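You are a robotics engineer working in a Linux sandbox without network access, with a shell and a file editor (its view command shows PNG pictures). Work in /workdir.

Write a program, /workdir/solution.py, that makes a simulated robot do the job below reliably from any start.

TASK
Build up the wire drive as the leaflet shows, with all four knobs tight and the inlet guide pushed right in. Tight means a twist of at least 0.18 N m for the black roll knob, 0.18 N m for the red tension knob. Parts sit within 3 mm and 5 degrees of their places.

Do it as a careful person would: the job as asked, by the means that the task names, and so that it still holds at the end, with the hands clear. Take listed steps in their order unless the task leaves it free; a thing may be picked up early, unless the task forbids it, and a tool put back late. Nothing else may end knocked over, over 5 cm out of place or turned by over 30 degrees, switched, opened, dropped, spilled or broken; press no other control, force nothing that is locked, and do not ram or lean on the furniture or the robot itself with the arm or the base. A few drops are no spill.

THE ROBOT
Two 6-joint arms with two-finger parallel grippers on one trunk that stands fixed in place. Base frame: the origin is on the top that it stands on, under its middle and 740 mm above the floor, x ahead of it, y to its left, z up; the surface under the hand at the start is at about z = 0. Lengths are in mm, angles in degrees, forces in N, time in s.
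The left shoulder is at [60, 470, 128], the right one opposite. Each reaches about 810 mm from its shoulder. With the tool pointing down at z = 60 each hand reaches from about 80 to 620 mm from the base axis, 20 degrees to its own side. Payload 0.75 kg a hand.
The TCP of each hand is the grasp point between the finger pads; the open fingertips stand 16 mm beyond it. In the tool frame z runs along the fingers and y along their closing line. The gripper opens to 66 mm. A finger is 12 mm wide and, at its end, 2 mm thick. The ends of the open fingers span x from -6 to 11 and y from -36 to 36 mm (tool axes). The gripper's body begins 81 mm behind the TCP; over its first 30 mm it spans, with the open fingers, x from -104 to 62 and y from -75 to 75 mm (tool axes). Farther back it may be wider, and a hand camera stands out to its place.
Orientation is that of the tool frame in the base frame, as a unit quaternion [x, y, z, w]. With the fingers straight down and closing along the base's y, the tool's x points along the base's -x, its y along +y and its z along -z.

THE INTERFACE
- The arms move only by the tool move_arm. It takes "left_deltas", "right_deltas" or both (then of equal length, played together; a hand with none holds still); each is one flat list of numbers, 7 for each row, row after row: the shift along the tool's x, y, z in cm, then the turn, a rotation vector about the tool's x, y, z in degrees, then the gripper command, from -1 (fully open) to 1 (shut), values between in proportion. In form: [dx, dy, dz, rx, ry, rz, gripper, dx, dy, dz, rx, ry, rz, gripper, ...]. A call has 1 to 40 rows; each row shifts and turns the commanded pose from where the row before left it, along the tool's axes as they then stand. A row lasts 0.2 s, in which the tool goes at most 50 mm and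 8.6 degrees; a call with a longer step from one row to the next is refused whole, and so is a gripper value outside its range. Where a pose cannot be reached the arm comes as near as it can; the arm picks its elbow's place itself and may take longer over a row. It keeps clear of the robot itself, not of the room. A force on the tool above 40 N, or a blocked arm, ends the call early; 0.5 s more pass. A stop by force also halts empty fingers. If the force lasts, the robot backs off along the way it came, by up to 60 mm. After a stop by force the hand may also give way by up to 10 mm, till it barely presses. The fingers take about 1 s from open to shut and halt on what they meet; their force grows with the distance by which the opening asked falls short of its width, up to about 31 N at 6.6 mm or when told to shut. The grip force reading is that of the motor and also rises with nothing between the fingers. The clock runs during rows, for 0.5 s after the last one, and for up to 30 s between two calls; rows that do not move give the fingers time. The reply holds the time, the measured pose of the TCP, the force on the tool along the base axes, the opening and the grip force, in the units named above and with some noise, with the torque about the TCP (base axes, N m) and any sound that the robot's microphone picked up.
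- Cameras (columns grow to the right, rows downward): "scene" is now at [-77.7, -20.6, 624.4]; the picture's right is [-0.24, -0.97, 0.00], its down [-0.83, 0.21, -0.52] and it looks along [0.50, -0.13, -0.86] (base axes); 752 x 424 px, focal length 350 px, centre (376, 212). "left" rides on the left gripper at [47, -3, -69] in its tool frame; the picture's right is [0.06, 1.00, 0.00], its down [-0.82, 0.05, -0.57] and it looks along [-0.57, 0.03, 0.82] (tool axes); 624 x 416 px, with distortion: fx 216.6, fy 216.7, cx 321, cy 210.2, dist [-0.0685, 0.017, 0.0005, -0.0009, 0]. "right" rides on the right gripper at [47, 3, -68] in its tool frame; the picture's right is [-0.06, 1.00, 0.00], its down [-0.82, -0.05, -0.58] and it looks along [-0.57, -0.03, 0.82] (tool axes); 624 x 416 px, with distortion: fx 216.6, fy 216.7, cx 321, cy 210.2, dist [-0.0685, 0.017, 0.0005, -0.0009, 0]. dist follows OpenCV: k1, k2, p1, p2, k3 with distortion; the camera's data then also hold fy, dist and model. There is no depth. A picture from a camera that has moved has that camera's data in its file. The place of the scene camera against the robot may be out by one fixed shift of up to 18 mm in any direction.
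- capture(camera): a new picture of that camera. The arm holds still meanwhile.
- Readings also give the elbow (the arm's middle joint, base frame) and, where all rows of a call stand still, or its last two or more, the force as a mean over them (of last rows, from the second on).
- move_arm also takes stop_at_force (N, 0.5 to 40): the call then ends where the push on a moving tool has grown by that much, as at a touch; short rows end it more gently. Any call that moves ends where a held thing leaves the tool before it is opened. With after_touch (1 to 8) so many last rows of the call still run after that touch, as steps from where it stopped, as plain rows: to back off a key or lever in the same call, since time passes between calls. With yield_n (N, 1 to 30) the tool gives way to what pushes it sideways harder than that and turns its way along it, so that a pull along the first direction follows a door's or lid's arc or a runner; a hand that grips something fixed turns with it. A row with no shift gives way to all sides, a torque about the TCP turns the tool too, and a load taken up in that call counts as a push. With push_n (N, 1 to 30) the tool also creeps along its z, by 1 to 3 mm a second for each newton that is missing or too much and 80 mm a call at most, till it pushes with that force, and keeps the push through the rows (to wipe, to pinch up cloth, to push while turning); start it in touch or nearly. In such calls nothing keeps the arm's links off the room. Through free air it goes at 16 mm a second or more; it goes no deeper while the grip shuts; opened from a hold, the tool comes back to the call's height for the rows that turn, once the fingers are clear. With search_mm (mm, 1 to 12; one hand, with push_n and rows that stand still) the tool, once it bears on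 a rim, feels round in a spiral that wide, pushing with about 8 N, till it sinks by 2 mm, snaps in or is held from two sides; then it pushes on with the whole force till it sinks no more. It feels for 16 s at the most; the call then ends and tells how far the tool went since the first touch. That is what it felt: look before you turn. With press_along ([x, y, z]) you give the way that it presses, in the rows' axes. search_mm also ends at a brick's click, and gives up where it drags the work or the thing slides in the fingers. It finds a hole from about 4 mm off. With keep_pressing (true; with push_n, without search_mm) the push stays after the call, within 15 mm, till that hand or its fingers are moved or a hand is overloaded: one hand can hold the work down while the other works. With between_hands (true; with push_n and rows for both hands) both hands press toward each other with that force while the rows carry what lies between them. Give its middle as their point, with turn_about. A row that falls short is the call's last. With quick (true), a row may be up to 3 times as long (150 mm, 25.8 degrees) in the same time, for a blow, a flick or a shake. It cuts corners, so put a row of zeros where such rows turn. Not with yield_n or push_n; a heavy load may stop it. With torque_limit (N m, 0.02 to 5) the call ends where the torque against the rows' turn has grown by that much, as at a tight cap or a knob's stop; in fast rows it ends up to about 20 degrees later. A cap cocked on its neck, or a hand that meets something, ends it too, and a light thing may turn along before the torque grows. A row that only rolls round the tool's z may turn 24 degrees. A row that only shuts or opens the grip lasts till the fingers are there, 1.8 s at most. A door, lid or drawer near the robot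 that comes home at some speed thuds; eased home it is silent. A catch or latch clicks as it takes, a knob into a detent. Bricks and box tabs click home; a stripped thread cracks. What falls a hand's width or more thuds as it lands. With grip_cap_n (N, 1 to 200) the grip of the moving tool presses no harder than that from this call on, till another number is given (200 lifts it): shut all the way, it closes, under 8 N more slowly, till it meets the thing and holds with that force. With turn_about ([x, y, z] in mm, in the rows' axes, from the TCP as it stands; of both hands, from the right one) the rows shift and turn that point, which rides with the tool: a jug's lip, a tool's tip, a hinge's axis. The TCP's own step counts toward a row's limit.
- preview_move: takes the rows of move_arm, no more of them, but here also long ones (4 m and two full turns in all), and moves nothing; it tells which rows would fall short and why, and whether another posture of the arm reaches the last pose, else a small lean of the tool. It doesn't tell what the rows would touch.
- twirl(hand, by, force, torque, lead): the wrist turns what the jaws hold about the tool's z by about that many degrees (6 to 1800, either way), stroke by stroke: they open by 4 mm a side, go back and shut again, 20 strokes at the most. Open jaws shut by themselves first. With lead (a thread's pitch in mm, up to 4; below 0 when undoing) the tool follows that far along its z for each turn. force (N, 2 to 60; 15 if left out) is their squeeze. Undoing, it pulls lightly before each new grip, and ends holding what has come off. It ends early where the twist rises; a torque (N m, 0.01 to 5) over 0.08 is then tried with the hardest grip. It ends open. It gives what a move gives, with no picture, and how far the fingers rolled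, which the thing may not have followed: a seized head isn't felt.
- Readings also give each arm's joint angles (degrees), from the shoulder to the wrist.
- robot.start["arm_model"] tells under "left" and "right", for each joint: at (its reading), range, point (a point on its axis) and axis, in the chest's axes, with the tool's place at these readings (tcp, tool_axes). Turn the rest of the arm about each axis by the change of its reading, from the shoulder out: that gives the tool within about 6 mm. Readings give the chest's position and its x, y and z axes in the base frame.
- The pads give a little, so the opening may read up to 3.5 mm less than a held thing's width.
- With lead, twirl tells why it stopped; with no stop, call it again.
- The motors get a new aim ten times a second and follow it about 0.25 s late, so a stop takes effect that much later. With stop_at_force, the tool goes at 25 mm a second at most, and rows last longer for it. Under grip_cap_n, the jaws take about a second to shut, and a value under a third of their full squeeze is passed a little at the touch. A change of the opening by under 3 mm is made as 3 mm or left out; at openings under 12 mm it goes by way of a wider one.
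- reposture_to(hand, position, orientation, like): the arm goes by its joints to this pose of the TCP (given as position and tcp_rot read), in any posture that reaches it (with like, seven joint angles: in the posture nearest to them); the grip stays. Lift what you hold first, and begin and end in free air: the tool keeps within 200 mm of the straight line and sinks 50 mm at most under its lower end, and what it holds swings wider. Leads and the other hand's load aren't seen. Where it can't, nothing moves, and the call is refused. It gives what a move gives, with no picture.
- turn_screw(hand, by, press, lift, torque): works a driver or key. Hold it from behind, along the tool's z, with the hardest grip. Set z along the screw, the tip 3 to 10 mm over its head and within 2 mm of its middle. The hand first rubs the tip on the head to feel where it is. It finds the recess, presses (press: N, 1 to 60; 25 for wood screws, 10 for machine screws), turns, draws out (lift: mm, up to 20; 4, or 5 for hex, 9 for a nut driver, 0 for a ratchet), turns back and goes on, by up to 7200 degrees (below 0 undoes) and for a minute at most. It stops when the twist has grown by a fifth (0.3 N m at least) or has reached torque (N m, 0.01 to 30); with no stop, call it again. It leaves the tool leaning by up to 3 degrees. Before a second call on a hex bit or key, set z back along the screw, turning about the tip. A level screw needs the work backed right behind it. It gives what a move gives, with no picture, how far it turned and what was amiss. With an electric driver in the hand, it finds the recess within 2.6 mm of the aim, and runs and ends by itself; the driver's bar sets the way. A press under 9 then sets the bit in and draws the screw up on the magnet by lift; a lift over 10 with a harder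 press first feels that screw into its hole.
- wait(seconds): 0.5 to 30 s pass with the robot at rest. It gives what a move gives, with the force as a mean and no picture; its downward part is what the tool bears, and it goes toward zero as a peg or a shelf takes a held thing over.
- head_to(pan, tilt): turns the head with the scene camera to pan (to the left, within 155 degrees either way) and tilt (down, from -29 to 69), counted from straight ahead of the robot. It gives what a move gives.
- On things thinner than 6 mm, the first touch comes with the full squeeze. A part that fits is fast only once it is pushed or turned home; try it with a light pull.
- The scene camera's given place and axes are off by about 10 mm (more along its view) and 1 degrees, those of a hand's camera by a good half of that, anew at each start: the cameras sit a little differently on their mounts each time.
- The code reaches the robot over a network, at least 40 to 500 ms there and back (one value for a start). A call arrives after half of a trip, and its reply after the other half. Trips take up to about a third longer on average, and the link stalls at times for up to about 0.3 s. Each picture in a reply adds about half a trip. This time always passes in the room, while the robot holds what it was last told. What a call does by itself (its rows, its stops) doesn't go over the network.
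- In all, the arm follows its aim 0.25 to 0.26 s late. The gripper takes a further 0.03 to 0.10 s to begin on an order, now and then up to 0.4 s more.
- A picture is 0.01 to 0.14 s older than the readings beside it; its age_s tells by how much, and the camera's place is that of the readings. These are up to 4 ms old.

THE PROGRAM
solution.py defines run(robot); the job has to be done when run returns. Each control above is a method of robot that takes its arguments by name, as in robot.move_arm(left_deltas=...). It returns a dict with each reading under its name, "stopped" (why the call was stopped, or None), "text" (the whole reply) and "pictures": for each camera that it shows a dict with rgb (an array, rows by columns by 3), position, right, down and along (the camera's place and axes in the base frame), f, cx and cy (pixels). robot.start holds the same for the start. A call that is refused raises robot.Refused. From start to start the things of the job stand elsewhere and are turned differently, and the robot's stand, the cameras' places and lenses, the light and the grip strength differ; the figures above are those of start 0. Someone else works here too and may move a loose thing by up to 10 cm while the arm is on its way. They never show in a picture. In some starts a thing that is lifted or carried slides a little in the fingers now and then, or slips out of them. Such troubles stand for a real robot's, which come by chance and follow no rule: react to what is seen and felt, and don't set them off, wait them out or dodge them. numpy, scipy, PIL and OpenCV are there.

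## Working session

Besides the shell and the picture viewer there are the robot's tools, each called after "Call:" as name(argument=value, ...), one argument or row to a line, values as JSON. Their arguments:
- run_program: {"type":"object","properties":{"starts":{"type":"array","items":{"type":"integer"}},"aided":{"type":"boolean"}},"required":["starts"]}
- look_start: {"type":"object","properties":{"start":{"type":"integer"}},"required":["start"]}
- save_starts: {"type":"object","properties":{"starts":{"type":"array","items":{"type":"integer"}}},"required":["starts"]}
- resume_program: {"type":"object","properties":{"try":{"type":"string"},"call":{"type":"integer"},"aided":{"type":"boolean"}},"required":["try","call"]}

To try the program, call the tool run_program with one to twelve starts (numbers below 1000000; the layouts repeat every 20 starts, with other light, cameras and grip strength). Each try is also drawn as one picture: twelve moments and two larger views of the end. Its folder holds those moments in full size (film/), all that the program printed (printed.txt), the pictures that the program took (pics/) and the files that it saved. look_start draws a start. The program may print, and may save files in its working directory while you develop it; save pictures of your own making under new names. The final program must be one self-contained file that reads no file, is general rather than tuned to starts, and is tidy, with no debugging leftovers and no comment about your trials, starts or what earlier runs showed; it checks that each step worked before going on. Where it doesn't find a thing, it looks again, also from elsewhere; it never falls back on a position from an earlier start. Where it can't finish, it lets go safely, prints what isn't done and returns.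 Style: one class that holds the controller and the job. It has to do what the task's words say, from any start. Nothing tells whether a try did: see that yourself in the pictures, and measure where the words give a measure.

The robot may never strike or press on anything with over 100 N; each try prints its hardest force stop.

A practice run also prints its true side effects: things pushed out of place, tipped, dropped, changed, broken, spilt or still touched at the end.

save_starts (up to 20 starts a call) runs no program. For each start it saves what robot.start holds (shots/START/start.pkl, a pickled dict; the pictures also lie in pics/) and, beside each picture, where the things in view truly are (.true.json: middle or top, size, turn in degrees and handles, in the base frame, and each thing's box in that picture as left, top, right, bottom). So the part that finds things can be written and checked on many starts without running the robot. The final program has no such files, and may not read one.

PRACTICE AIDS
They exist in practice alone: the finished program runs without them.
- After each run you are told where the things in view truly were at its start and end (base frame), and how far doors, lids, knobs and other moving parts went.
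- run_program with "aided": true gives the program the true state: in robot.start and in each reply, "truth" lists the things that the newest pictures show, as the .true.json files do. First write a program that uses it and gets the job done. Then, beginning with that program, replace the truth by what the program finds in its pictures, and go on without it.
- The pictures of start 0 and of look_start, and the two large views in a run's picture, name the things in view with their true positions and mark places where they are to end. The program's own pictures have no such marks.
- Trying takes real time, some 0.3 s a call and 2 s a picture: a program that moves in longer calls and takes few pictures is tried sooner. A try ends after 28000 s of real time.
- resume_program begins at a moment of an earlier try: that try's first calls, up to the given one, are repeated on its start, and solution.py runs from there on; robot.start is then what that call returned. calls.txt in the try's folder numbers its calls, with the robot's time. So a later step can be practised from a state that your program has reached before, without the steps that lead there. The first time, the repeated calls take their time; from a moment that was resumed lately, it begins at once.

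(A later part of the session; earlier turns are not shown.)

```bash
cd /workdir/src; cat c_vision.py
```

```text
# ---------------------------------------------------------------- pictures


def project(view, points):
    """Pixels of points given in the camera's frame."""
    depth = np.maximum(points[..., 2], 1)
    x, y = np.clip(points[..., 0] / depth, -2.2, 2.2), np.clip(points[..., 1] / depth, -2.2, 2.2)
    k1, k2, p1, p2, _ = view.get('dist', np.zeros(5))
    r = x * x + y * y
    bulge = 1 + k1 * r + k2 * r * r
    u = x * bulge + 2 * p1 * x * y + p2 * (r + 2 * x * x)
    v = y * bulge + p1 * (r + 2 * y * y) + 2 * p2 * x * y
    return np.stack([view['f'] * u + view['cx'], view.get('fy', view['f']) * v + view['cy']], -1)


def lookup(image, pixels, outside=0):
    """The image's values at the nearest pixels."""
    u, v = np.round(pixels[..., 0]).astype(int), np.round(pixels[..., 1]).astype(int)
    inside = (u >= 3) & (u < image.shape[1] - 3) & (v >= 3) & (v < image.shape[0] - 3)
    values = image[v * inside, u * inside]
    values[~inside] = outside
    return values


def finger_mask(view, mount, width):
    """True where the fingers may fill the picture of their hand's camera."""
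    mask = np.zeros(view['rgb'].shape[:2], np.uint8)
    corners = np.array(FINGER_OUTLINE) + [0, width / 2, 0]
    outline = np.linspace(corners, np.roll(corners, -1, 0), 6, axis=1).reshape(-1, 3)
    for sign in (1, -1):
        pixels = project(view, apply(inv(mount), outline * [1, sign, 1]))
        cv2.fillPoly(mask, [np.round(pixels).astype(np.int32)], 1)
    return cv2.dilate(mask, cv2.getStructuringElement(cv2.MORPH_ELLIPSE, (7, 7))) > 0


def finger_edges(width):
    rows = [marks_along(a, b, out, out, step=1.5, trim=0) for a, b, out in FINGER_EDGES]
    rows = np.vstack(rows)[:, :10]
    rows[:, 1] += width / 2
    rows[:, 9] = 1
    return np.vstack([rows, rows * [1, -1, 1, 1, -1, 1, 1, -1, 1, 1]])


def edge_channels(rgb):
    image = cv2.GaussianBlur(rgb.astype(np.float32), (0, 0), 0.6)
    r, g, b = image.transpose(2, 0, 1)
    return np.dstack([image.mean(2), 1.5 * (r - b), 1.5 * (g - (r + b) / 2)])


def visible_edges(view, shape, pose, screens=()):
    """The shape's edges that the view can show; pose takes the shape to the camera's frame."""
    eye = inv(pose)[:3, 3]
    rows = np.vstack([solid_edges(solid, eye) for solid in shape])
    points = apply(pose, rows[:, :3])
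    rows = rows[(points[:, 2] > 20) & lookup(view['free'], project(view, points))]
    for solid in shape:
        rows = rows[ray_entry(solid, eye, rows[:, :3], -solid['slack']) >= 1]
    for solid in screens:
        rows = rows[ray_entry(solid, eye, rows[:, :3], 1.5) >= 1]
    return rows


def find_edges(image, pixels, normals, reach, falling):
    """Offsets along the normals to the best edge within reach, and its strength (0 for none)."""
    steps = np.arange(-reach - 1.5, reach + 1.6, 0.5)
    profile = 0
    for aside in (-1, 0, 1):
        start = pixels + aside * normals[:, ::-1] * [-1, 1]
        grid = (start[:, None] + normals[:, None] * steps[:, None]).astype(np.float32)
        samples = cv2.remap(image, grid, None, cv2.INTER_CUBIC, borderMode=cv2.BORDER_REPLICATE)
        profile = profile + samples.reshape(len(pixels), len(steps), -1) / 3
    slope = (profile[:, :-3] - profile[:, 3:]) / 1.5
    slope = np.maximum(slope[..., 0], 0) if falling else np.linalg.norm(slope, axis=2)
    places = steps[2:-3] + 0.25
    left, middle, right = slope[:, :-2], slope[:, 1:-1], slope[:, 2:]
    peak = (middle > left) & (middle >= right) & (middle > 4)
    score = peak * middle ** 0.7 * np.exp(-0.5 * (places / (0.6 * reach)) ** 2)
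    best = np.arange(len(pixels)), score.argmax(1)
    fine = 0.25 * (left - right)[best] / np.minimum((left - 2 * middle + right)[best], -1e-6)
    return (places[best[1]] + fine) * peak[best], middle[best] * peak[best]


def fit_edges(view, edges_at, prior, covariance, coarse=(), fine=(4, 2.5, 2, 2), likeness=None, start=None):
    """Moves a shape from its prior pose (camera frame) till its edges lie on those of the picture.

    The coarse passes look for the outline only, where the likeness image falls. Returns the pose, its
    covariance and the share of the edges that the picture bears out.
    """
    pose = prior if start is None else start
    stiffness = np.linalg.inv(covariance)
    information, share = stiffness, 0.0
    for number, reach in enumerate((*coarse, *fine)):
        rough = number < len(coarse)
        rows = edges_at(pose)
        if rough:
            rows = rows[rows[:, 6:9].any(1)]
        if len(rows) < 8:
            return prior, covariance, 0.0
        points = rows[:, :3]
        pixels = project(view, apply(pose, points))
        along = unit(project(view, apply(pose, points + 0.1 * rows[:, 3:6])) - pixels)
        normals = along[:, ::-1] * [-1, 1]
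        outward = project(view, apply(pose, points + 0.1 * rows[:, 6:9])) - pixels
        normals[(normals * outward).sum(1) < 0] *= -1
        offsets, strength = find_edges(likeness if rough else view['edges'], pixels, normals, reach, rough)
        found = pixels + normals * offsets[:, None]
        for step in range(5):
            errors = [((project(view, apply(pose @ twist(d), points)) - found) * normals).sum(1)
                      for d in np.eye(7, 6, -1) * 0.01]
            error, slopes = errors[0], (np.array(errors[1:]) - errors[0]).T / 0.01
            scale = max(0.6, 0.5 * reach / (step + 1))
            weights = rows[:, 9] * np.minimum(strength / 12, 1) / (1.5 * scale * (1 + (error / scale) ** 2)) ** 2
            information = slopes.T @ (slopes * weights[:, None]) + stiffness
            pull = slopes.T @ (weights * error) + stiffness @ untwist(inv(prior) @ pose)
            pose = pose @ twist(-np.linalg.solve(information, pull))
        share = np.average((strength > 0) & (abs(error) < 0.8), weights=rows[:, 9])
    return pose, np.linalg.inv(information), share


# Warmth, greenness and lightness of each material against the table's wood: the means, then the spreads.
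# Walls look warmer and darker than tops, because the table lights them.
MATERIALS = {'wood': (0, 0, -0.1, 0.1, 0.035, 0.5), 'white': (-0.47, -0.04, 0.52, 0.14, 0.06, 0.2),
             'light': (-0.5, -0.03, 0.12, 0.14, 0.06, 0.3), 'steel': (-0.48, -0.04, -0.12, 0.15, 0.06, 0.42),
             'black': (-0.42, -0.04, -1.05, 0.17, 0.06, 0.28), 'blue': (-1.4, -0.1, -0.45, 0.29, 0.08, 0.45),
             'red': (0.78, -0.55, -0.5, 0.3, 0.13, 0.4), 'brass': (0.2, 0.14, -0.3, 0.17, 0.055, 0.45)}
MATERIALS.update({name + ' wall': np.add(values, (0.16, 0.02, -0.3, 0.02, 0, 0.04))
                  for name, values in MATERIALS.items() if name != 'wood'})


def tones(rgb):
    r, g, b = np.log(cv2.GaussianBlur(rgb.astype(np.float32), (0, 0), 0.7) + 6).transpose(2, 0, 1)
    return np.dstack([r - b, g - (r + b) / 2, (r + g + b) / 3])


def level_grid(step, height=0):
    """Points of a level plane over the table, in rows along y."""
    return np.mgrid[-60:760:step, -570:570:step, height:height + 1].transpose(1, 2, 3, 0)[:, :, 0]


def seen_at(view, image, points):
    return lookup(image, project(view, apply(inv(view['pose']), points)))


def wood_tone(view):
    """The colour of the table in this picture."""
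    points = level_grid(6)[25:90, 40:-40]
    seen = seen_at(view, tones(view['rgb']), points)[seen_at(view, view['free'], points)]
    return np.median(seen[abs(seen[:, 0] - np.percentile(seen[:, 0], 75)) < 0.15], axis=0)


def odds(tone, material):
    return np.exp(-0.5 * np.square((tone - np.float32(material[:3])) / np.float32(material[3:])).sum(2))


def likenesses(rgb, wood):
    """For each material, an image (0 to 1) of how much more each pixel is like it than like the wood."""
    tone = (tones(rgb) - wood).astype(np.float32)
    fits = {name: odds(tone, material) for name, material in MATERIALS.items()}
    return {name: fit / (fit + (name != 'wood') * fits['wood'] + 0.05) for name, fit in fits.items()}


def find_patch(view, material, height, inner, outer):
    """The pose of a level rectangle of that material with wood round it, and how well it matches."""
    grid = level_grid(2, height)
    votes = seen_at(view, (view['like'][material] - view['like']['wood']) * view['free'], grid)
    votes = cv2.copyMakeBorder(votes, *[120] * 4, cv2.BORDER_CONSTANT)
    best = np.eye(4), 0.0
    for yaw in range(-30, 31, 2):
        pattern = np.zeros((241, 241), np.float32)
        for (x0, x1, y), value in ((outer, -1), (inner, 1)):
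            corners = apply(turn('z', yaw), [(x0, -y, 0), (x1, -y, 0), (x1, y, 0), (x0, y, 0)])
            cv2.fillPoly(pattern, [np.round(120 + corners[:, 1::-1] / 2).astype(np.int32)], value)
        _, score, _, (j, i) = cv2.minMaxLoc(cv2.matchTemplate(votes, pattern, cv2.TM_CCORR) / abs(pattern).sum())
        if score > best[1]:
            best = shift(*grid[i, j, :2]) @ turn('z', yaw), score
    return best


def find_drive(view):
    return find_patch(view, 'steel', 50, (-65, 70, 100), (-85, 90, 120))


def find_leaflet(view):
    return find_patch(view, 'white wall', 0, (0, 30, 215), (-25, 20, 235))


def find_wall(view):
    """A solid that fills the room beyond the table's far edge."""
    grid = level_grid(4)
    edge = grid[seen_at(view, view['like']['wood'], grid).mean(1) > 0.25, 0, 0].max(initial=500)
    return box((0, 200), (-900, 900), (0, 900), 'white', at=shift(edge - 15), step=500)


def ranges(view, shape):
    """For each solid, grown a little, a quarter-size image of its depth before the camera (inf where it is not)."""
    rows, columns = view['free'].shape
    pixels = np.mgrid[1.5:columns:4, 1.5:rows:4].T
    matrix = np.array([[view['f'], 0, view['cx']], [0, view.get('fy', view['f']), view['cy']], [0, 0, 1]])
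    rays = cv2.undistortPoints(pixels.reshape(-1, 1, 2), matrix, np.array(view.get('dist', np.zeros(5)), float))
    points = apply(view['pose'], np.c_[rays[:, 0], np.ones(len(rays))])
    return np.array([ray_entry(solid, view['pose'][:3, 3], points, 3).reshape(pixels.shape[:2]) for solid in shape])


def covered(view, shape):
    """True where the shape lies in the picture, with a little to spare."""
    return cv2.resize(np.float32(ranges(view, shape).min(0) < 1000), view['free'].shape[::-1]) > 0.3


def template(shape, eye):
    """Points on the shape as the eye sees it, by material; those listed as wood lie just round it."""
    corners = hull(shape)
    centre = (corners.min(0) + corners.max(0)) / 2
    size = np.linalg.norm(corners - centre, axis=1).max() + 8
    aims = centre + np.mgrid[-1:1:30j, -1:1:30j].reshape(2, -1).T @ np.linalg.svd([centre - eye])[2][1:] * size
    depths = np.array([[ray_entry(solid, eye, aims, grow) for solid in shape] for grow in (0, 1.5, 6)])
    inner, near, outer = depths.min(1)
    points = eye + (aims - eye) * np.minimum(np.where(np.isinf(inner), outer, inner), 9)[:, None]
    groups = [('wood', np.isfinite(outer) & np.isinf(near))]
    for solid, depth in zip(shape, depths[0]):
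        hit = np.isfinite(depth) & (depth == inner)
        for x, y, radius in solid['holes']:
            hit &= np.hypot(*(apply(inv(solid['at']), points)[:, :2] - (x, y)).T) > radius + 1
        top = gap_to([solid], points + 3 * UP) > 1.5
        groups += [(solid['colour'], hit & top), (solid['colour'] + ' wall', hit & ~top)]
    return [(material, points[chosen]) for material, chosen in groups if chosen.any()]


def match(view, shape, moves):
    """How well (0 to 1) the colours bear out the shape after each of those shifts."""
    back = inv(view['pose'])
    found, seen, counts = np.zeros((3, 2, len(moves)))
    for material, points in template(shape, view['pose'][:3, 3]):
        pixels = project(view, apply(back, points + moves[:, None]))
        clear, ring = lookup(view['clear'], pixels), int(material == 'wood')
        found[ring] += (lookup(view['like'][material], pixels) * clear).sum(1)
        seen[ring] += clear.sum(1)
        counts[ring] += len(points)
    return np.prod((found + 0.6 * (counts - seen)) / np.maximum(counts, 1), axis=0) * (seen[0] > 0.45 * counts[0])


def match_markings(view, pose):
    """How far the picture bears out (above 0) or belies the markings that the centre guide turns to the camera."""
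    pose = inv(view['pose']) @ pose
    points, (normals, asides) = apply(pose, MARKINGS[:, 0]), (MARKINGS[:, 1:] @ pose[:3, :3].T).swapaxes(0, 1)
    pixels = project(view, points[:, None] + asides[:, None] * np.linspace(-1, 1, 13)[:, None])
    blue = np.log(cv2.remap(np.float32(view['rgb'][..., 2]), np.float32(pixels), None, cv2.INTER_LINEAR) + 6)
    dip = blue[:, [0, -1]].mean(1) - blue[:, 3:-3].min(1)
    shown = np.maximum(-(normals * unit(points)).sum(1) - 0.3, 0) * lookup(view['free'], pixels).all(1)
    return shown @ np.clip(dip / 0.08 - 1, -1, 2)


def read_markings(view, kind, pose):
    """Of the centre guide's ways to lie that look alike, the kind and pose that its markings bear out best."""
    ways = next(ways for ways in LOOK_ALIKES if kind in dict(ways))
    ways = [(other, pose @ turn('z', angle - dict(ways)[kind])) for other, angle in ways]
    scores = [match_markings(view, at @ SHAPES[other][0]['at']) + 0.3 * (other == UPRIGHT[other]) for other, at in ways]
    return ways[np.argmax(scores)]


def best_match(view, kind, pose, reach, turns):
    """The pose near the given one, shifted along the table and turned, that best matches the colours."""
    score = 0.0
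    for size, angles in ((reach, turns), (4.5, (0, -10, 10)), (1.5, (0, -4, 4))):
        moves = np.mgrid[-1:1:7j, -1:1:7j, 0:1].reshape(3, -1).T * size
        centre = shift(*hull(placed(SHAPES[kind], pose)).mean(0))
        poses = [centre @ turn('z', angle) @ inv(centre) @ pose for angle in angles[:len(turns)]]
        scores = np.array([match(view, placed(SHAPES[kind], p), moves) for p in poses])
        i, j = np.unravel_index(scores.argmax(), scores.shape)
        pose, score = shift(*moves[j]) @ poses[i], scores[i, j]
        if score < 0.25:
            break
    return pose, score


def find_parts(view, kinds, least):
    """The kind, pose and score (above the least) of each part of those kinds on the table in this picture."""
    found, eye = [], view['pose'][:3, 3]
    for kind in kinds:
        corners = hull(SHAPES[kind])
        centre = corners.mean(0)
        grid = level_grid(3, centre[2])
        like = sum(view['like'][colour] for colour in {solid['colour'] for solid in SHAPES[kind]})
        like = seen_at(view, np.minimum(like, 1) * view['clear'], grid)
        size = np.sqrt(np.prod(np.ptp(corners, axis=0)[:2])) / 3
        blobs = cv2.GaussianBlur(like, (0, 0), 0.3 * size) - cv2.GaussianBlur(like, (0, 0), 0.9 * size)
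        peaks = (blobs == cv2.dilate(blobs, np.ones((9, 9)))) & (blobs > 0.18)
        for x, y, _ in grid[peaks & (np.linalg.norm(grid - eye, axis=2) < 2.5 * eye[2])]:
            for first in range(0, PERIOD[kind] or 1, 180):
                turns = range(first, min(first + 180, PERIOD[kind]), 20) or [0]
                found.append((kind, *best_match(view, kind, shift(x - centre[0], y - centre[1]), 12, turns)))
    return [part for part in found if part[2] > least]


def stray_votes(view, kind, built, points):
    """For each point, how far the picture speaks for (1) or against (-1) a stray part of that kind being there."""
    colours = {solid['colour'] for name in SHAPES if UPRIGHT[name] == kind for solid in SHAPES[name]} - {'light'}
    depths = ranges(view, built)
    behind, tone = np.where(depths.min(0) < 1000, depths.argmin(0), -1), tones(view['rgb']) - view['wood']
    plate = np.median(tone[1::4, 1::4][(behind == 0) & view['free'][1::4, 1::4]], axis=0)
    own = sum(odds(tone, MATERIALS[colour + side]) for colour in colours for side in ('', ' wall'))
    ground = odds(tone, (*plate - [0, 0, 0.1], 0.15, 0.06, 0.4)) + odds(tone, MATERIALS['wood']) + 0.05
    alike = np.isin(behind, [n for n, solid in enumerate(built) if solid['colour'] in colours])
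    seen = apply(inv(view['pose']), points)
    pixels = project(view, seen)
    telling = seen[:, 2] < lookup(np.where(alike, 0, depths.min(0)), (pixels - 1.5) / 4)
    return lookup((own - ground) / (own + ground) * view['free'], pixels) * telling


def find_stray(views, kind, built):
    """Points that fill a part which lies anyhow on the drive, from pictures placed in the drive's frame."""
    grid = np.moveaxis(np.mgrid[-75:95:3, -115:116:3, 52:120:3], 0, -1)
    points = grid.reshape(-1, 3)
    votes = np.array([stray_votes(view, kind, built, points) for view in views])
    filled = (np.minimum(votes, 1.5 * votes).sum(0) > 1.5) & (gap_to(built, points) > 1.5)
    lumps, _ = ndimage.label(ndimage.binary_opening(filled.reshape(grid.shape[:3])))
    return grid[lumps == 1 + np.bincount(lumps.ravel(), minlength=2)[1:].argmax()]
```

```bash
cd /workdir/src; cat d_ctrl.py; cat dev.py
```

```text
# ---------------------------------------------------------------- the controller and the job

TOUR_VIEWS = [(0, 75, 260), (45, 60, 220), (90, 45, 220), (90, 70, 190), (135, 60, 200), (180, 75, 200), (0, 50, 200),
              (-45, 70, 200), (60, 30, 230), (30, 40, 220), (100, 30, 200), (65, 50, 190), (15, 30, 230), (70, 20, 280)]
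SURVEY_VIEWS = [(400, 330, 0), (430, 120, 40), (430, 0, 110), (220, 60, 70), (130, 200, 130)]
HEAD_POSES = [(0, 60), (20, 55), (-20, 55), (0, 69)]
STROKE = (-160, 165)  # The wrist's angles at the two ends of a turn of a knob.
THREAD_PITCH = 1.25
TIGHT, TWIST_DOUBT = 0.18, 0.09  # N m: the twist asked for, and how far its reading may be out.


class WireDriveBuilder:
    def __init__(self, robot):
        self.robot = robot
        self.now = robot.start
        self.opening = {hand: 66.0 for hand in SIDE}
        self.lag = {hand: np.zeros(6) for hand in SIDE}
        # The drive's x, y, z and yaw; then for each arm six joint offsets and its camera's mounting error.
        self.state = np.zeros(28)
        self.doubt = spread(30, 30, 1, 4, *[1.5, 1.5, 1.5, 3, 3, 3, 8, 8, 8, 0.7, 0.7, 0.7] * 2)
        self.wood, self.scene_error = {}, np.eye(4)
        self.steps, self.scenery, self.fitted, self.loose = list(STEPS), [], [], []
        self.held = dict.fromkeys(SIDE)
        self.troubled = set()  # The kinds that have had a setback, so that a part of them may have fallen over.
        self.tried = []  # The poses of the tools in which the present step has been tried.
        self.bumps = []  # The goals on the way to which a hand has met something.

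    # ------------------------------------------------------------ what the robot knows of itself

    def arm_errors(self, hand, state=None):
        state = self.state if state is None else state
        return state[4:16] if hand == 'left' else state[16:]

    def drive(self, state=None):
        state = self.state if state is None else state
        return shift(*state[:3]) @ turn('z', state[3])

    def mount(self, hand, state=None):
        return CAMERA_MOUNT[hand] @ twist(self.arm_errors(hand, state)[6:])

    def angles(self, hand):
        """The joint angles as read; the tool's pose gives them more finely than the list of joints."""
        pose = shift(*self.now[hand + '_position'])
        pose[:3, :3] = Rotation.from_quat(self.now[hand + '_tcp_rot']).as_matrix()
        q = joints(hand, pose)
        return np.delete(self.now[hand + '_joint angles'], 2) if q is None else q

    def pose_at(self, hand, q, state=None):
        return forward(hand, q + self.arm_errors(hand, state)[:6])

    def tool(self, hand, state=None):
        return self.pose_at(hand, self.angles(hand), state)

    def camera(self, hand, state=None):
        return self.tool(hand, state) @ self.mount(hand, state)

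    def width(self, hand):
        return self.now[hand + '_width']

    def solve(self, hand, pose, margin=2):
        """The joint readings at which the tool truly has that pose; None if it is out of reach."""
        q = joints(hand, pose)
        if q is None:
            return None
        q = q - self.arm_errors(hand)[:6]
        inside = (q > JOINT_LOW + margin).all() and (q < JOINT_HIGH - margin).all()
        return q if inside and q[2] > ELBOW_BEND + 4 * margin else None

    # ------------------------------------------------------------ moving

    def rows(self, hand, path, hold=0):
        """The rows that take the joints along the path, each joint led by as much as its friction."""
        q, lag = self.angles(hand), self.lag[hand]
        moving = np.ptp([q, *path], axis=0) > 0.03
        grip = float(1 - self.opening[hand] / 33)
        aim, rows = motor_aim(hand, q, lag), []
        for following in path:
            lag = np.where(moving, -np.sign(following - q), lag)
            q, before, aim = following, aim, motor_aim(hand, following, lag)
            rows.append([*map(float, np.round(untwist(inv(before) @ aim), 4) / [10, 10, 10, 1, 1, 1]), grip])
        return rows + [[0.0] * 6 + [grip]] * hold, lag

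    def follow(self, hand, path, hold=1, **options):
        """Runs the path; returns whether it ran to its end."""
        rows, self.lag[hand] = self.rows(hand, path, hold)
        for first in range(0, len(rows), 40):
            self.now = self.robot.move_arm(**{hand + '_deltas': sum(rows[first:first + 40], [])}, **options)
            if self.now['stopped']:
                return False
        return True

    def path(self, hand, goal, step, start=None):
        """Joint readings on a straight way to the goal, easing in and out, with at most step mm a row."""
        q0, q1 = self.angles(hand) if start is None else start, self.solve(hand, goal, 0.5)
        if q1 is None:
            raise RuntimeError('a pose is out of reach of the %s arm' % hand)
        origin = self.pose_at(hand, q0)
        count = int(1.3 * max(apart(origin, goal), 6 * abs(q1 - q0).max(), 5 * askew(origin, goal)) / step) + 1
        pace = np.minimum(np.minimum(np.arange(count) + 1, np.arange(count, 0, -1)), 3)
        path = []
        for share in np.cumsum(pace) / pace.sum():
            blend = q0 + (q1 - q0) * share
            pose = self.pose_at(hand, blend)
            pose[:3, 3] = origin[:3, 3] + (goal - origin)[:3, 3] * share
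            if apart(origin, goal) < 130:
                pose[:3, :3] = self.lean_between(origin, goal, pose, share)
            q = self.solve(hand, pose, 0.5)
            path.append(blend if q is None or abs(q - blend).max() > 40 else q)
        return path

    @staticmethod
    def lean_between(origin, goal, pose, share):
        """The pose's axes, leant so that its z lies that share of the way between the origin's and the goal's."""
        wanted = unit(origin[:3, 2] + (goal - origin)[:3, 2] * share)
        return cv2.Rodrigues(np.cross(pose[:3, 2], wanted))[0] @ pose[:3, :3]

    def move(self, hand, goal, step=25, **options):
        return self.follow(hand, self.path(hand, goal, step), **options)

    def settle(self, hand, goal, within, tries):
        """Corrects the tool's place till it is that near the goal sideways, unless something bars the way."""
        for attempt in range(tries):
            miss = self.tool(hand)[:3, 3] - goal[:3, 3]
            if np.hypot(*miss[:2]) < within and abs(miss[2]) < 3 * within:
                break
            short = shift(*miss * 0.4 * (attempt > 1))  # Full corrections can set the arm swinging to and fro.
            if np.linalg.norm(self.now[hand + '_wrist_force']) > 20 or not self.move(hand, short @ goal, 10):
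                break

    def relax(self, hand):
        """Takes the push off the tool, by making the place where it stands its command."""
        self.lag[hand] = np.zeros(6)
        aim = motor_aim(hand, self.angles(hand), self.lag[hand])
        try:
            self.now = self.robot.reposture_to(hand=hand, position=aim[:3, 3].tolist(),
                                               orientation=Rotation.from_matrix(aim[:3, :3]).as_quat().tolist(),
                                               like=list(self.now[hand + '_joint angles']))
        except self.robot.Refused:
            self.note('RELAX REFUSED')
            self.follow(hand, [], hold=5, yield_n=1)

    def set_jaws(self, hand, opening, hold=0, **options):
        self.opening[hand] = float(np.clip(opening, 0, 66))
        self.follow(hand, [], hold=1 + hold, **options)

    def roll(self, hand):
        return SIDE[hand] * self.angles(hand)[5]

    def rolling(self, hand, angles):
        """The path on which the wrist alone turns to those angles, clockwise as the tool looks."""
        return [np.r_[self.angles(hand)[:5], SIDE[hand] * angle] for angle in angles]

    def roll_to(self, hand, angle, step=23, **options):
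        count = int(abs(angle - self.roll(hand)) / step) + 1
        return self.follow(hand, self.rolling(hand, np.linspace(self.roll(hand), angle, count + 1)[1:]), **options)

    def press(self, hand, direction, force, path=(), hold=2, **options):
        """Pushes in that direction (base axes) with that force, while following the path."""
        ahead = self.solve(hand, shift(*3 * direction) @ self.tool(hand), -5)
        along = unit((inv(forward(hand, self.angles(hand))) @ forward(hand, ahead))[:3, 3])
        self.lag[hand] = np.where(abs(ahead - self.angles(hand)) > 0.05, np.sign(self.angles(hand) - ahead),
                                  self.lag[hand])
        return self.follow(hand, list(path), hold, push_n=force, press_along=along.tolist(), **options)

    def robot_allows(self, hand, path):
        """Whether the arm can go that way without meeting the robot itself."""
        rows, _ = self.rows(hand, path[::-1][::len(path) // 24 + 1][::-1])
        return 'every row is in reach' in self.robot.preview_move(**{hand + '_deltas': sum(rows, [])})

    def obstacles(self, *without):
        shapes = [shape_of(part) for part in self.loose if not any(part is other for other in without)]
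        return sum(shapes, placed(DRIVE + self.fitted, self.drive()) + self.scenery)

    def room(self, tools, opening, obstacles, load=None):
        """For each pose of the tool, the least distance of the hand and its load from the obstacles."""
        points, margins = hand_points(opening)
        if load is not None:
            corners = hull(placed(SHAPES[load['kind']], load['grip']))
            points, margins = np.vstack([points, corners]), np.r_[margins, np.zeros(len(corners))]
        points = np.array([apply(tool, points) for tool in tools])
        low, high = points.min((0, 1)) - 30, points.max((0, 1)) + 30
        near = [solid for solid in obstacles
                if np.linalg.norm(np.clip(solid['at'][:3, 3], low, high) - solid['at'][:3, 3]) < solid['size']]
        gaps = gap_to(near, points.reshape(-1, 3)).reshape(len(tools), -1)
        return (np.minimum(gaps, points[..., 2] + 30 * (margins < 5)) - margins).min(1)

    def raised(self, hand, pose, height):
        """The pose lifted to that height, and drawn toward the shoulder as far as the arm's reach needs."""
        back = unit((shoulder(hand) - pose[:3, 3]) * [1, 1, 0])
        for pull in range(0, 200, 4):
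            lifted = shift(*back[:2] * pull, max(0, height - pose[2, 3])) @ pose
            if self.solve(hand, lifted, 3) is not None:
                return lifted
        return pose

    def above(self, hand, pose, rise):
        """The pose lifted straight up by that much, or as far as the arm reaches."""
        lifted = (shift(z=height) @ pose for height in np.arange(rise, 0, -3))
        return next((tool for tool in lifted if self.solve(hand, tool, 1) is not None), pose)

    def way_out(self, hand, pose, obstacles):
        """The pose, shifted aside if something hangs over it, from which the tool can rise straight up."""
        for aside in [0 * UP] + [turn('z', angle)[:3, 0] * far for far in (20, 40) for angle in range(0, 360, 45)]:
            stops = np.array([0 * UP, aside / 2] + [aside + height * UP for height in range(0, 72, 6)])
            room = self.room([shift(*stop) @ pose for stop in stops], self.width(hand), obstacles, self.held[hand])
            needed = np.minimum(10, room[0] + 0.2 * np.linalg.norm(stops, axis=1))
            if min(room - needed) > -2 and self.solve(hand, shift(*aside) @ pose) is not None:
                return shift(*aside) @ pose
        return pose

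    def route(self, hand, goal):
        """The lowest way to the goal that keeps clear of the things and of the robot; None if there is none."""
        start, obstacles, routes = self.tool(hand), self.obstacles(), []
        first, last = self.way_out(hand, start, obstacles), self.way_out(hand, goal, obstacles)
        ways = [[]] * int(apart(start, goal) < 90)
        for places in ([], [(300, 230)], [(330, 100)], [(330, 380)]):
            stops = [first, *[self.facing(hand, [x, -y * SIDE[hand], 0]) for x, y in places], last]
            ways += [[first, *[self.raised(hand, stop, height) for stop in stops], last]
                     for height in (95, 135, 175, 215)]
        for stops in ways:
            path = [self.angles(hand)]
            for stop in [*stops, goal]:
                if stop is goal or abs(untwist(inv(self.pose_at(hand, path[-1])) @ stop)).max() > 3:
                    path += self.path(hand, stop, 28, path[-1])
            tools = [self.pose_at(hand, q) for q in path]
            room = self.room(tools, self.width(hand), obstacles, self.held[hand])
            lack = max(min(14, room[0] + 0.2 * apart(tool, start), room[-1] + 0.2 * apart(tool, goal)) - gap
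                       for tool, gap in zip(tools, room))
            if lack < 2 and self.robot_allows(hand, path[1:]):
                return path[1:]
            if lack >= 2 and room.min() > min(5, room[0], room[-1]) - 1.5:
                routes.append((lack, path[1:]))
        return next((path for _, path in sorted(routes, key=lambda route: route[0])
                     if self.robot_allows(hand, path)), None)

    @staticmethod
    def facing(hand, place):
        """A tool that points down at that place with its wrist at rest."""
        return shift(*place) @ turn('z', np.degrees(np.arctan2(*(place - shoulder(hand))[1::-1]))) @ DOWN

    def travel(self, hand, goal):
        path = self.route(hand, goal)
        if path is None or sum(apart(goal, other) < 50 for other in self.bumps) > 1:
            raise RuntimeError('the %s hand has no clear way' % hand)
        if not self.follow(hand, path, hold=2):
            self.bumps += [goal] * ('force' in self.now['stopped'])
            raise RuntimeError(self.now['stopped'])

    def rest_pose(self, hand):
        return shift(250, -370 * SIDE[hand], 240) @ DOWN

    def park(self, hand):
        if apart(self.tool(hand), self.rest_pose(hand)) > 30:
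            path = self.route(hand, self.rest_pose(hand))
            if path is None or not self.follow(hand, path):
                self.move(hand, self.raised(hand, self.tool(hand), 240))
                self.move(hand, self.rest_pose(hand))

    # ------------------------------------------------------------ looking

    def look(self, camera):
        view = dict(self.robot.capture(camera=camera)['pictures'][camera])
        view['edges'] = edge_channels(view['rgb'])
        if camera in SIDE:
            view['pose'] = self.camera(camera)
            view['free'] = ~finger_mask(view, self.mount(camera), self.width(camera))
        else:
            view['pose'] = shift(*view['position'])
            axes = np.transpose([view['right'], view['down'], view['along']])
            view['pose'][:3, :3] = Rotation.from_matrix(axes).as_matrix()
            view['pose'] = self.scene_error @ view['pose']
            view['free'] = np.ones(view['rgb'].shape[:2], bool)
        if camera not in self.wood:
            self.wood[camera] = wood_tone(view)
        view['wood'], view['like'] = self.wood[camera], likenesses(view['rgb'], self.wood[camera])
        return view

    def linearise(self, predict, state):
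        pose = predict(state)
        slopes = [untwist(inv(pose) @ predict(state + d)) / 0.01 for d in np.eye(len(state)) * 0.01]
        return pose, np.transpose(slopes)

    def learn(self, predict, noise, fit):
        """Fits a pose that the state predicts, and corrects the state by it (a Kalman step)."""
        prior, slopes = self.linearise(predict, self.state)
        expected = slopes @ self.doubt @ slopes.T + noise
        pose, covariance, share = fit(prior, expected)
        if share < 0.6:
            return prior, share
        measured = np.linalg.inv(np.linalg.inv(covariance) - 0.999999 * np.linalg.inv(expected))
        seen = pose @ twist(measured @ np.linalg.solve(expected, untwist(inv(prior) @ pose)))
        state = self.state
        for _ in range(3):
            prior, slopes = self.linearise(predict, state)
            gain = self.doubt @ slopes.T @ np.linalg.inv(slopes @ self.doubt @ slopes.T + noise + measured)
            state = self.state + gain @ (untwist(inv(prior) @ seen) + slopes @ (state - self.state))
        doubt = self.doubt - gain @ slopes @ self.doubt
        self.state, self.doubt = state, (doubt + doubt.T) / 2
        return pose, share

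    def see_fingers(self, hand):
        """Finds how the hand's camera sits, from its own fingers in the picture."""
        view = self.look(hand)
        dark = -np.clip(view['edges'][..., 0], 0, 90)
        edges = finger_edges(self.width(hand))

        def fit(prior, expected):
            def edges_at(pose):
                return edges[lookup(np.ones(dark.shape, bool), project(view, apply(pose, edges[:, :3])))]
            return fit_edges(view, edges_at, prior, expected, (24, 16, 8, 4), (2.5, 2), dark)
        return self.learn(lambda state: inv(self.mount(hand, state)), spread(*[0.15] * 3, *[0.05] * 3), fit)[1]

    def learn_from_drive(self, hand, view, hidden=()):
        """Corrects the state by the drive's edges; returns its pose in the camera's frame, and how well they fit."""
        def fit(prior, expected):
            unsure, start, coarse = np.sqrt(expected.diagonal()[:3].max()), None, ()
            if unsure > 4:
                start, coarse = inv(view['pose']) @ find_drive(view)[0], (25, 15, 8)
            elif unsure > 1:
                coarse = (12, 6)
            first, cool = prior if start is None else start, -view['edges'][..., 1].copy()
            if coarse:
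                first = fit_edges(view, lambda pose: visible_edges(view, [PLATE], pose, [*BLOCKS, *hidden]),
                                  prior, expected, coarse, (), cool, first)[0]
            return fit_edges(view, lambda pose: visible_edges(view, DRIVE, pose, hidden),
                             prior, expected, (), (6, 3, 2, 2) if coarse else (4, 2.5, 2), start=first)
        return self.learn(lambda state: inv(self.camera(hand, state)) @ self.drive(state),
                          spread(0.3, 0.3, 0.4, 0.1, 0.1, 0.1), fit)

    def see_drive(self, hand, view, screens):
        """The drive's pose as this hand sees it from where it stands."""
        hidden = placed(screens, inv(self.drive())) + self.fitted
        pose, share = self.learn_from_drive(hand, view, hidden)
        if share < 0.8:  # An arm's errors change with its posture, so the drive may lie some mm aside.
            fits = [fit_edges(view, lambda at: visible_edges(view, DRIVE, at, hidden), pose,
                              spread(2, 2, 2, 0.3, 0.3, 0.3), start=pose @ shift(*aside))
                    for aside in 3.5 * np.r_[np.eye(3), -np.eye(3)]]
            better, _, more = max(fits, key=lambda fit: fit[2])
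            self.note('drive', hand, 'share %.2f wide %.2f' % (share, more), untwist(inv(pose) @ better))
            pose = better if more > max(0.6, share + 0.1) else pose
        view['pose'] = self.camera(hand)
        return view['pose'] @ pose

    def visit(self, hand, target, heading, dip, distance):
        """Brings the hand's camera to see the target from that way and distance; returns whether it could."""
        eye = shift(*target) @ turn('z', heading * SIDE[hand]) @ turn('y', dip) @ shift(-distance)
        goal = eye @ turn('y', -69) @ DOWN @ shift(-47, 0, 69)
        if goal[2, 3] < 125 or self.solve(hand, goal, 4) is None or self.room([goal], 66, self.obstacles())[0] < 20:
            return False
        path = self.route(hand, goal)
        return path is not None and self.follow(hand, path, hold=2)

    def tour(self, hand, first=0):
        """Takes the hand round the drive, and yields its pictures from nine sides."""
        taken = 0
        for heading, dip, distance in np.roll(TOUR_VIEWS, -first, 0):
            if taken < 9 and any(self.visit(hand, apply(self.drive(), [0, -0.7 * nearer * SIDE[hand], 55]),
                                            heading, dip, distance + 0.4 * nearer) for nearer in (0, 30, 60, 100, 140)):
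                taken += 1
                yield self.look(hand)

    def calibrate(self, hand):
        """Learns the errors of an arm and its camera by looking at the drive from many sides."""
        known = self.state, self.doubt
        for first in (0, 3, 6):
            self.state, self.doubt = known
            for opening in (30, 66):
                self.set_jaws(hand, opening, hold=2)
                self.see_fingers(hand)
            shares = [self.learn_from_drive(hand, view)[1] for view in self.tour(hand, first)]
            self.note('calibrated', hand, np.array(shares))
            if np.sum(np.array(shares) > 0.6) >= max(3, 0.6 * len(shares)):
                return
        raise RuntimeError('the %s hand does not get a clear sight of the drive' % hand)



import pickle, time, base64, zlib
np.set_printoptions(precision=2, suppress=True, linewidth=200, legacy='1.25')
class Spy:
    def __init__(s, r, log): s.r, s.log, s.start, s.Refused, s.truth, s.n, s.last = r, log, r.start, r.Refused, None, 0, 0
    def __getattr__(s, name):
        def call(**kw):
            s.n += 1; s.made = getattr(s, 'made', 0) if 'made' in s.__dict__ else 0; s.made += 1
            if s.made > 2200: raise KeyError('budget')
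            rep = getattr(s.r, name)(**kw)
            if name == 'preview_move':
                s.log.append(dict(kind=name, args=kw, n=s.n, text=rep if isinstance(rep, str) else rep.get('text')))
                return rep
            if rep.get('truth'): s.truth = rep['truth']
            if name != 'capture':
                s.last = s.n
                s.log.append(dict(kind=name, args=kw, n=s.n, r={k: v for k, v in rep.items() if k != 'pictures'}))
                odd = [k + ': ' + str(v) for k, v in rep.items() if 'joints allow' not in k and not k.startswith(('left_', 'right_', 'chest', 'head', 'time_s', 'text', 'pictures', 'truth', 'stops so far')) and v is not None]
                odd = [o.replace('; the commanded pose is now the measured one', '').replace('stopped: stopped in ', '').replace('it sank and bears again, or is held from two sides', 'SANK').replace(' tool went since the first touch', '') for o in odd if not o.startswith('stopped in row')]
                if odd: print('    [c%d t=%.0f]' % (s.n, rep['time_s']), *odd)
            return rep
        return call
SKIP = ('robot', 'now', 'log')
class Dev(WireDriveBuilder):
    tag = None
    def __init__(s, robot):
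        s.log = []; super().__init__(Spy(robot, s.log))
    def look(s, camera):
        v = super().look(camera)
        s.npic = getattr(s, 'npic', -1) + 1
        e = {k: x for k, x in v.items() if k not in ('edges', 'free', 'like', 'clear', 'rgb')}
        e['png'] = cv2.imencode('.webp', v['rgb'], [cv2.IMWRITE_WEBP_QUALITY, 97])[1].tobytes()
        s.log.append(dict(kind='pic', h=camera, tag=s.tag, no=s.npic, view=e, state=s.state.copy(), truth=s.robot.truth, wood=s.wood[camera], held=pickle.loads(pickle.dumps(s.held)),
                          r={k: x for k, x in s.now.items() if k not in ('pictures', 'text', 'arm_model')}, tool=s.tool(camera) if camera in SIDE else None, mount=s.mount(camera) if camera in SIDE else None))
        s.lastpic = len(s.log) - 1
        return v
    def see_fingers(s, hand):
        r = super().see_fingers(hand); r < 0.8 and print('fingers', hand, '%.2f' % r, s.arm_errors(hand)[6:]); return r
    def see_drive(s, hand, view, screens):
        pose = super().see_drive(hand, view, screens); s.log[s.lastpic].update(drive=pose, cam=view['pose']); return pose
    def note(s, *w): print('  #%d' % getattr(s, 'npic', -1), *w)
    def snap(s, label):
        s.log.append(dict(kind='snap', label=label, call=s.robot.last, r={k: x for k, x in s.now.items() if k not in ('pictures', 'text', 'arm_model')}, data=zlib.compress(pickle.dumps({k: v for k, v in s.__dict__.items() if k not in SKIP}))))
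    def restore(s, text, call):
        s.__dict__.update(pickle.loads(zlib.decompress(base64.b64decode(text)))); s.robot.n = s.robot.last = call; s.steps = STEPS[12 - len(s.steps):]
    def install(s, step):
        s.snap(12 - len(s.steps)); return super().install(step)
    def save(s):
        pickle.dump(s.log, open('log.pkl', 'wb')); print('END' + ' ' * 3000)
    def things(s, name):
        t = s.robot.truth; t = t['things'] if isinstance(t, dict) else t
        return [x for x in t if name in x['name']]
def run(robot):
    b = Dev(robot)
    try: experiment(b)
    except Exception:
        import traceback; print(traceback.format_exc())
    b.save()
```

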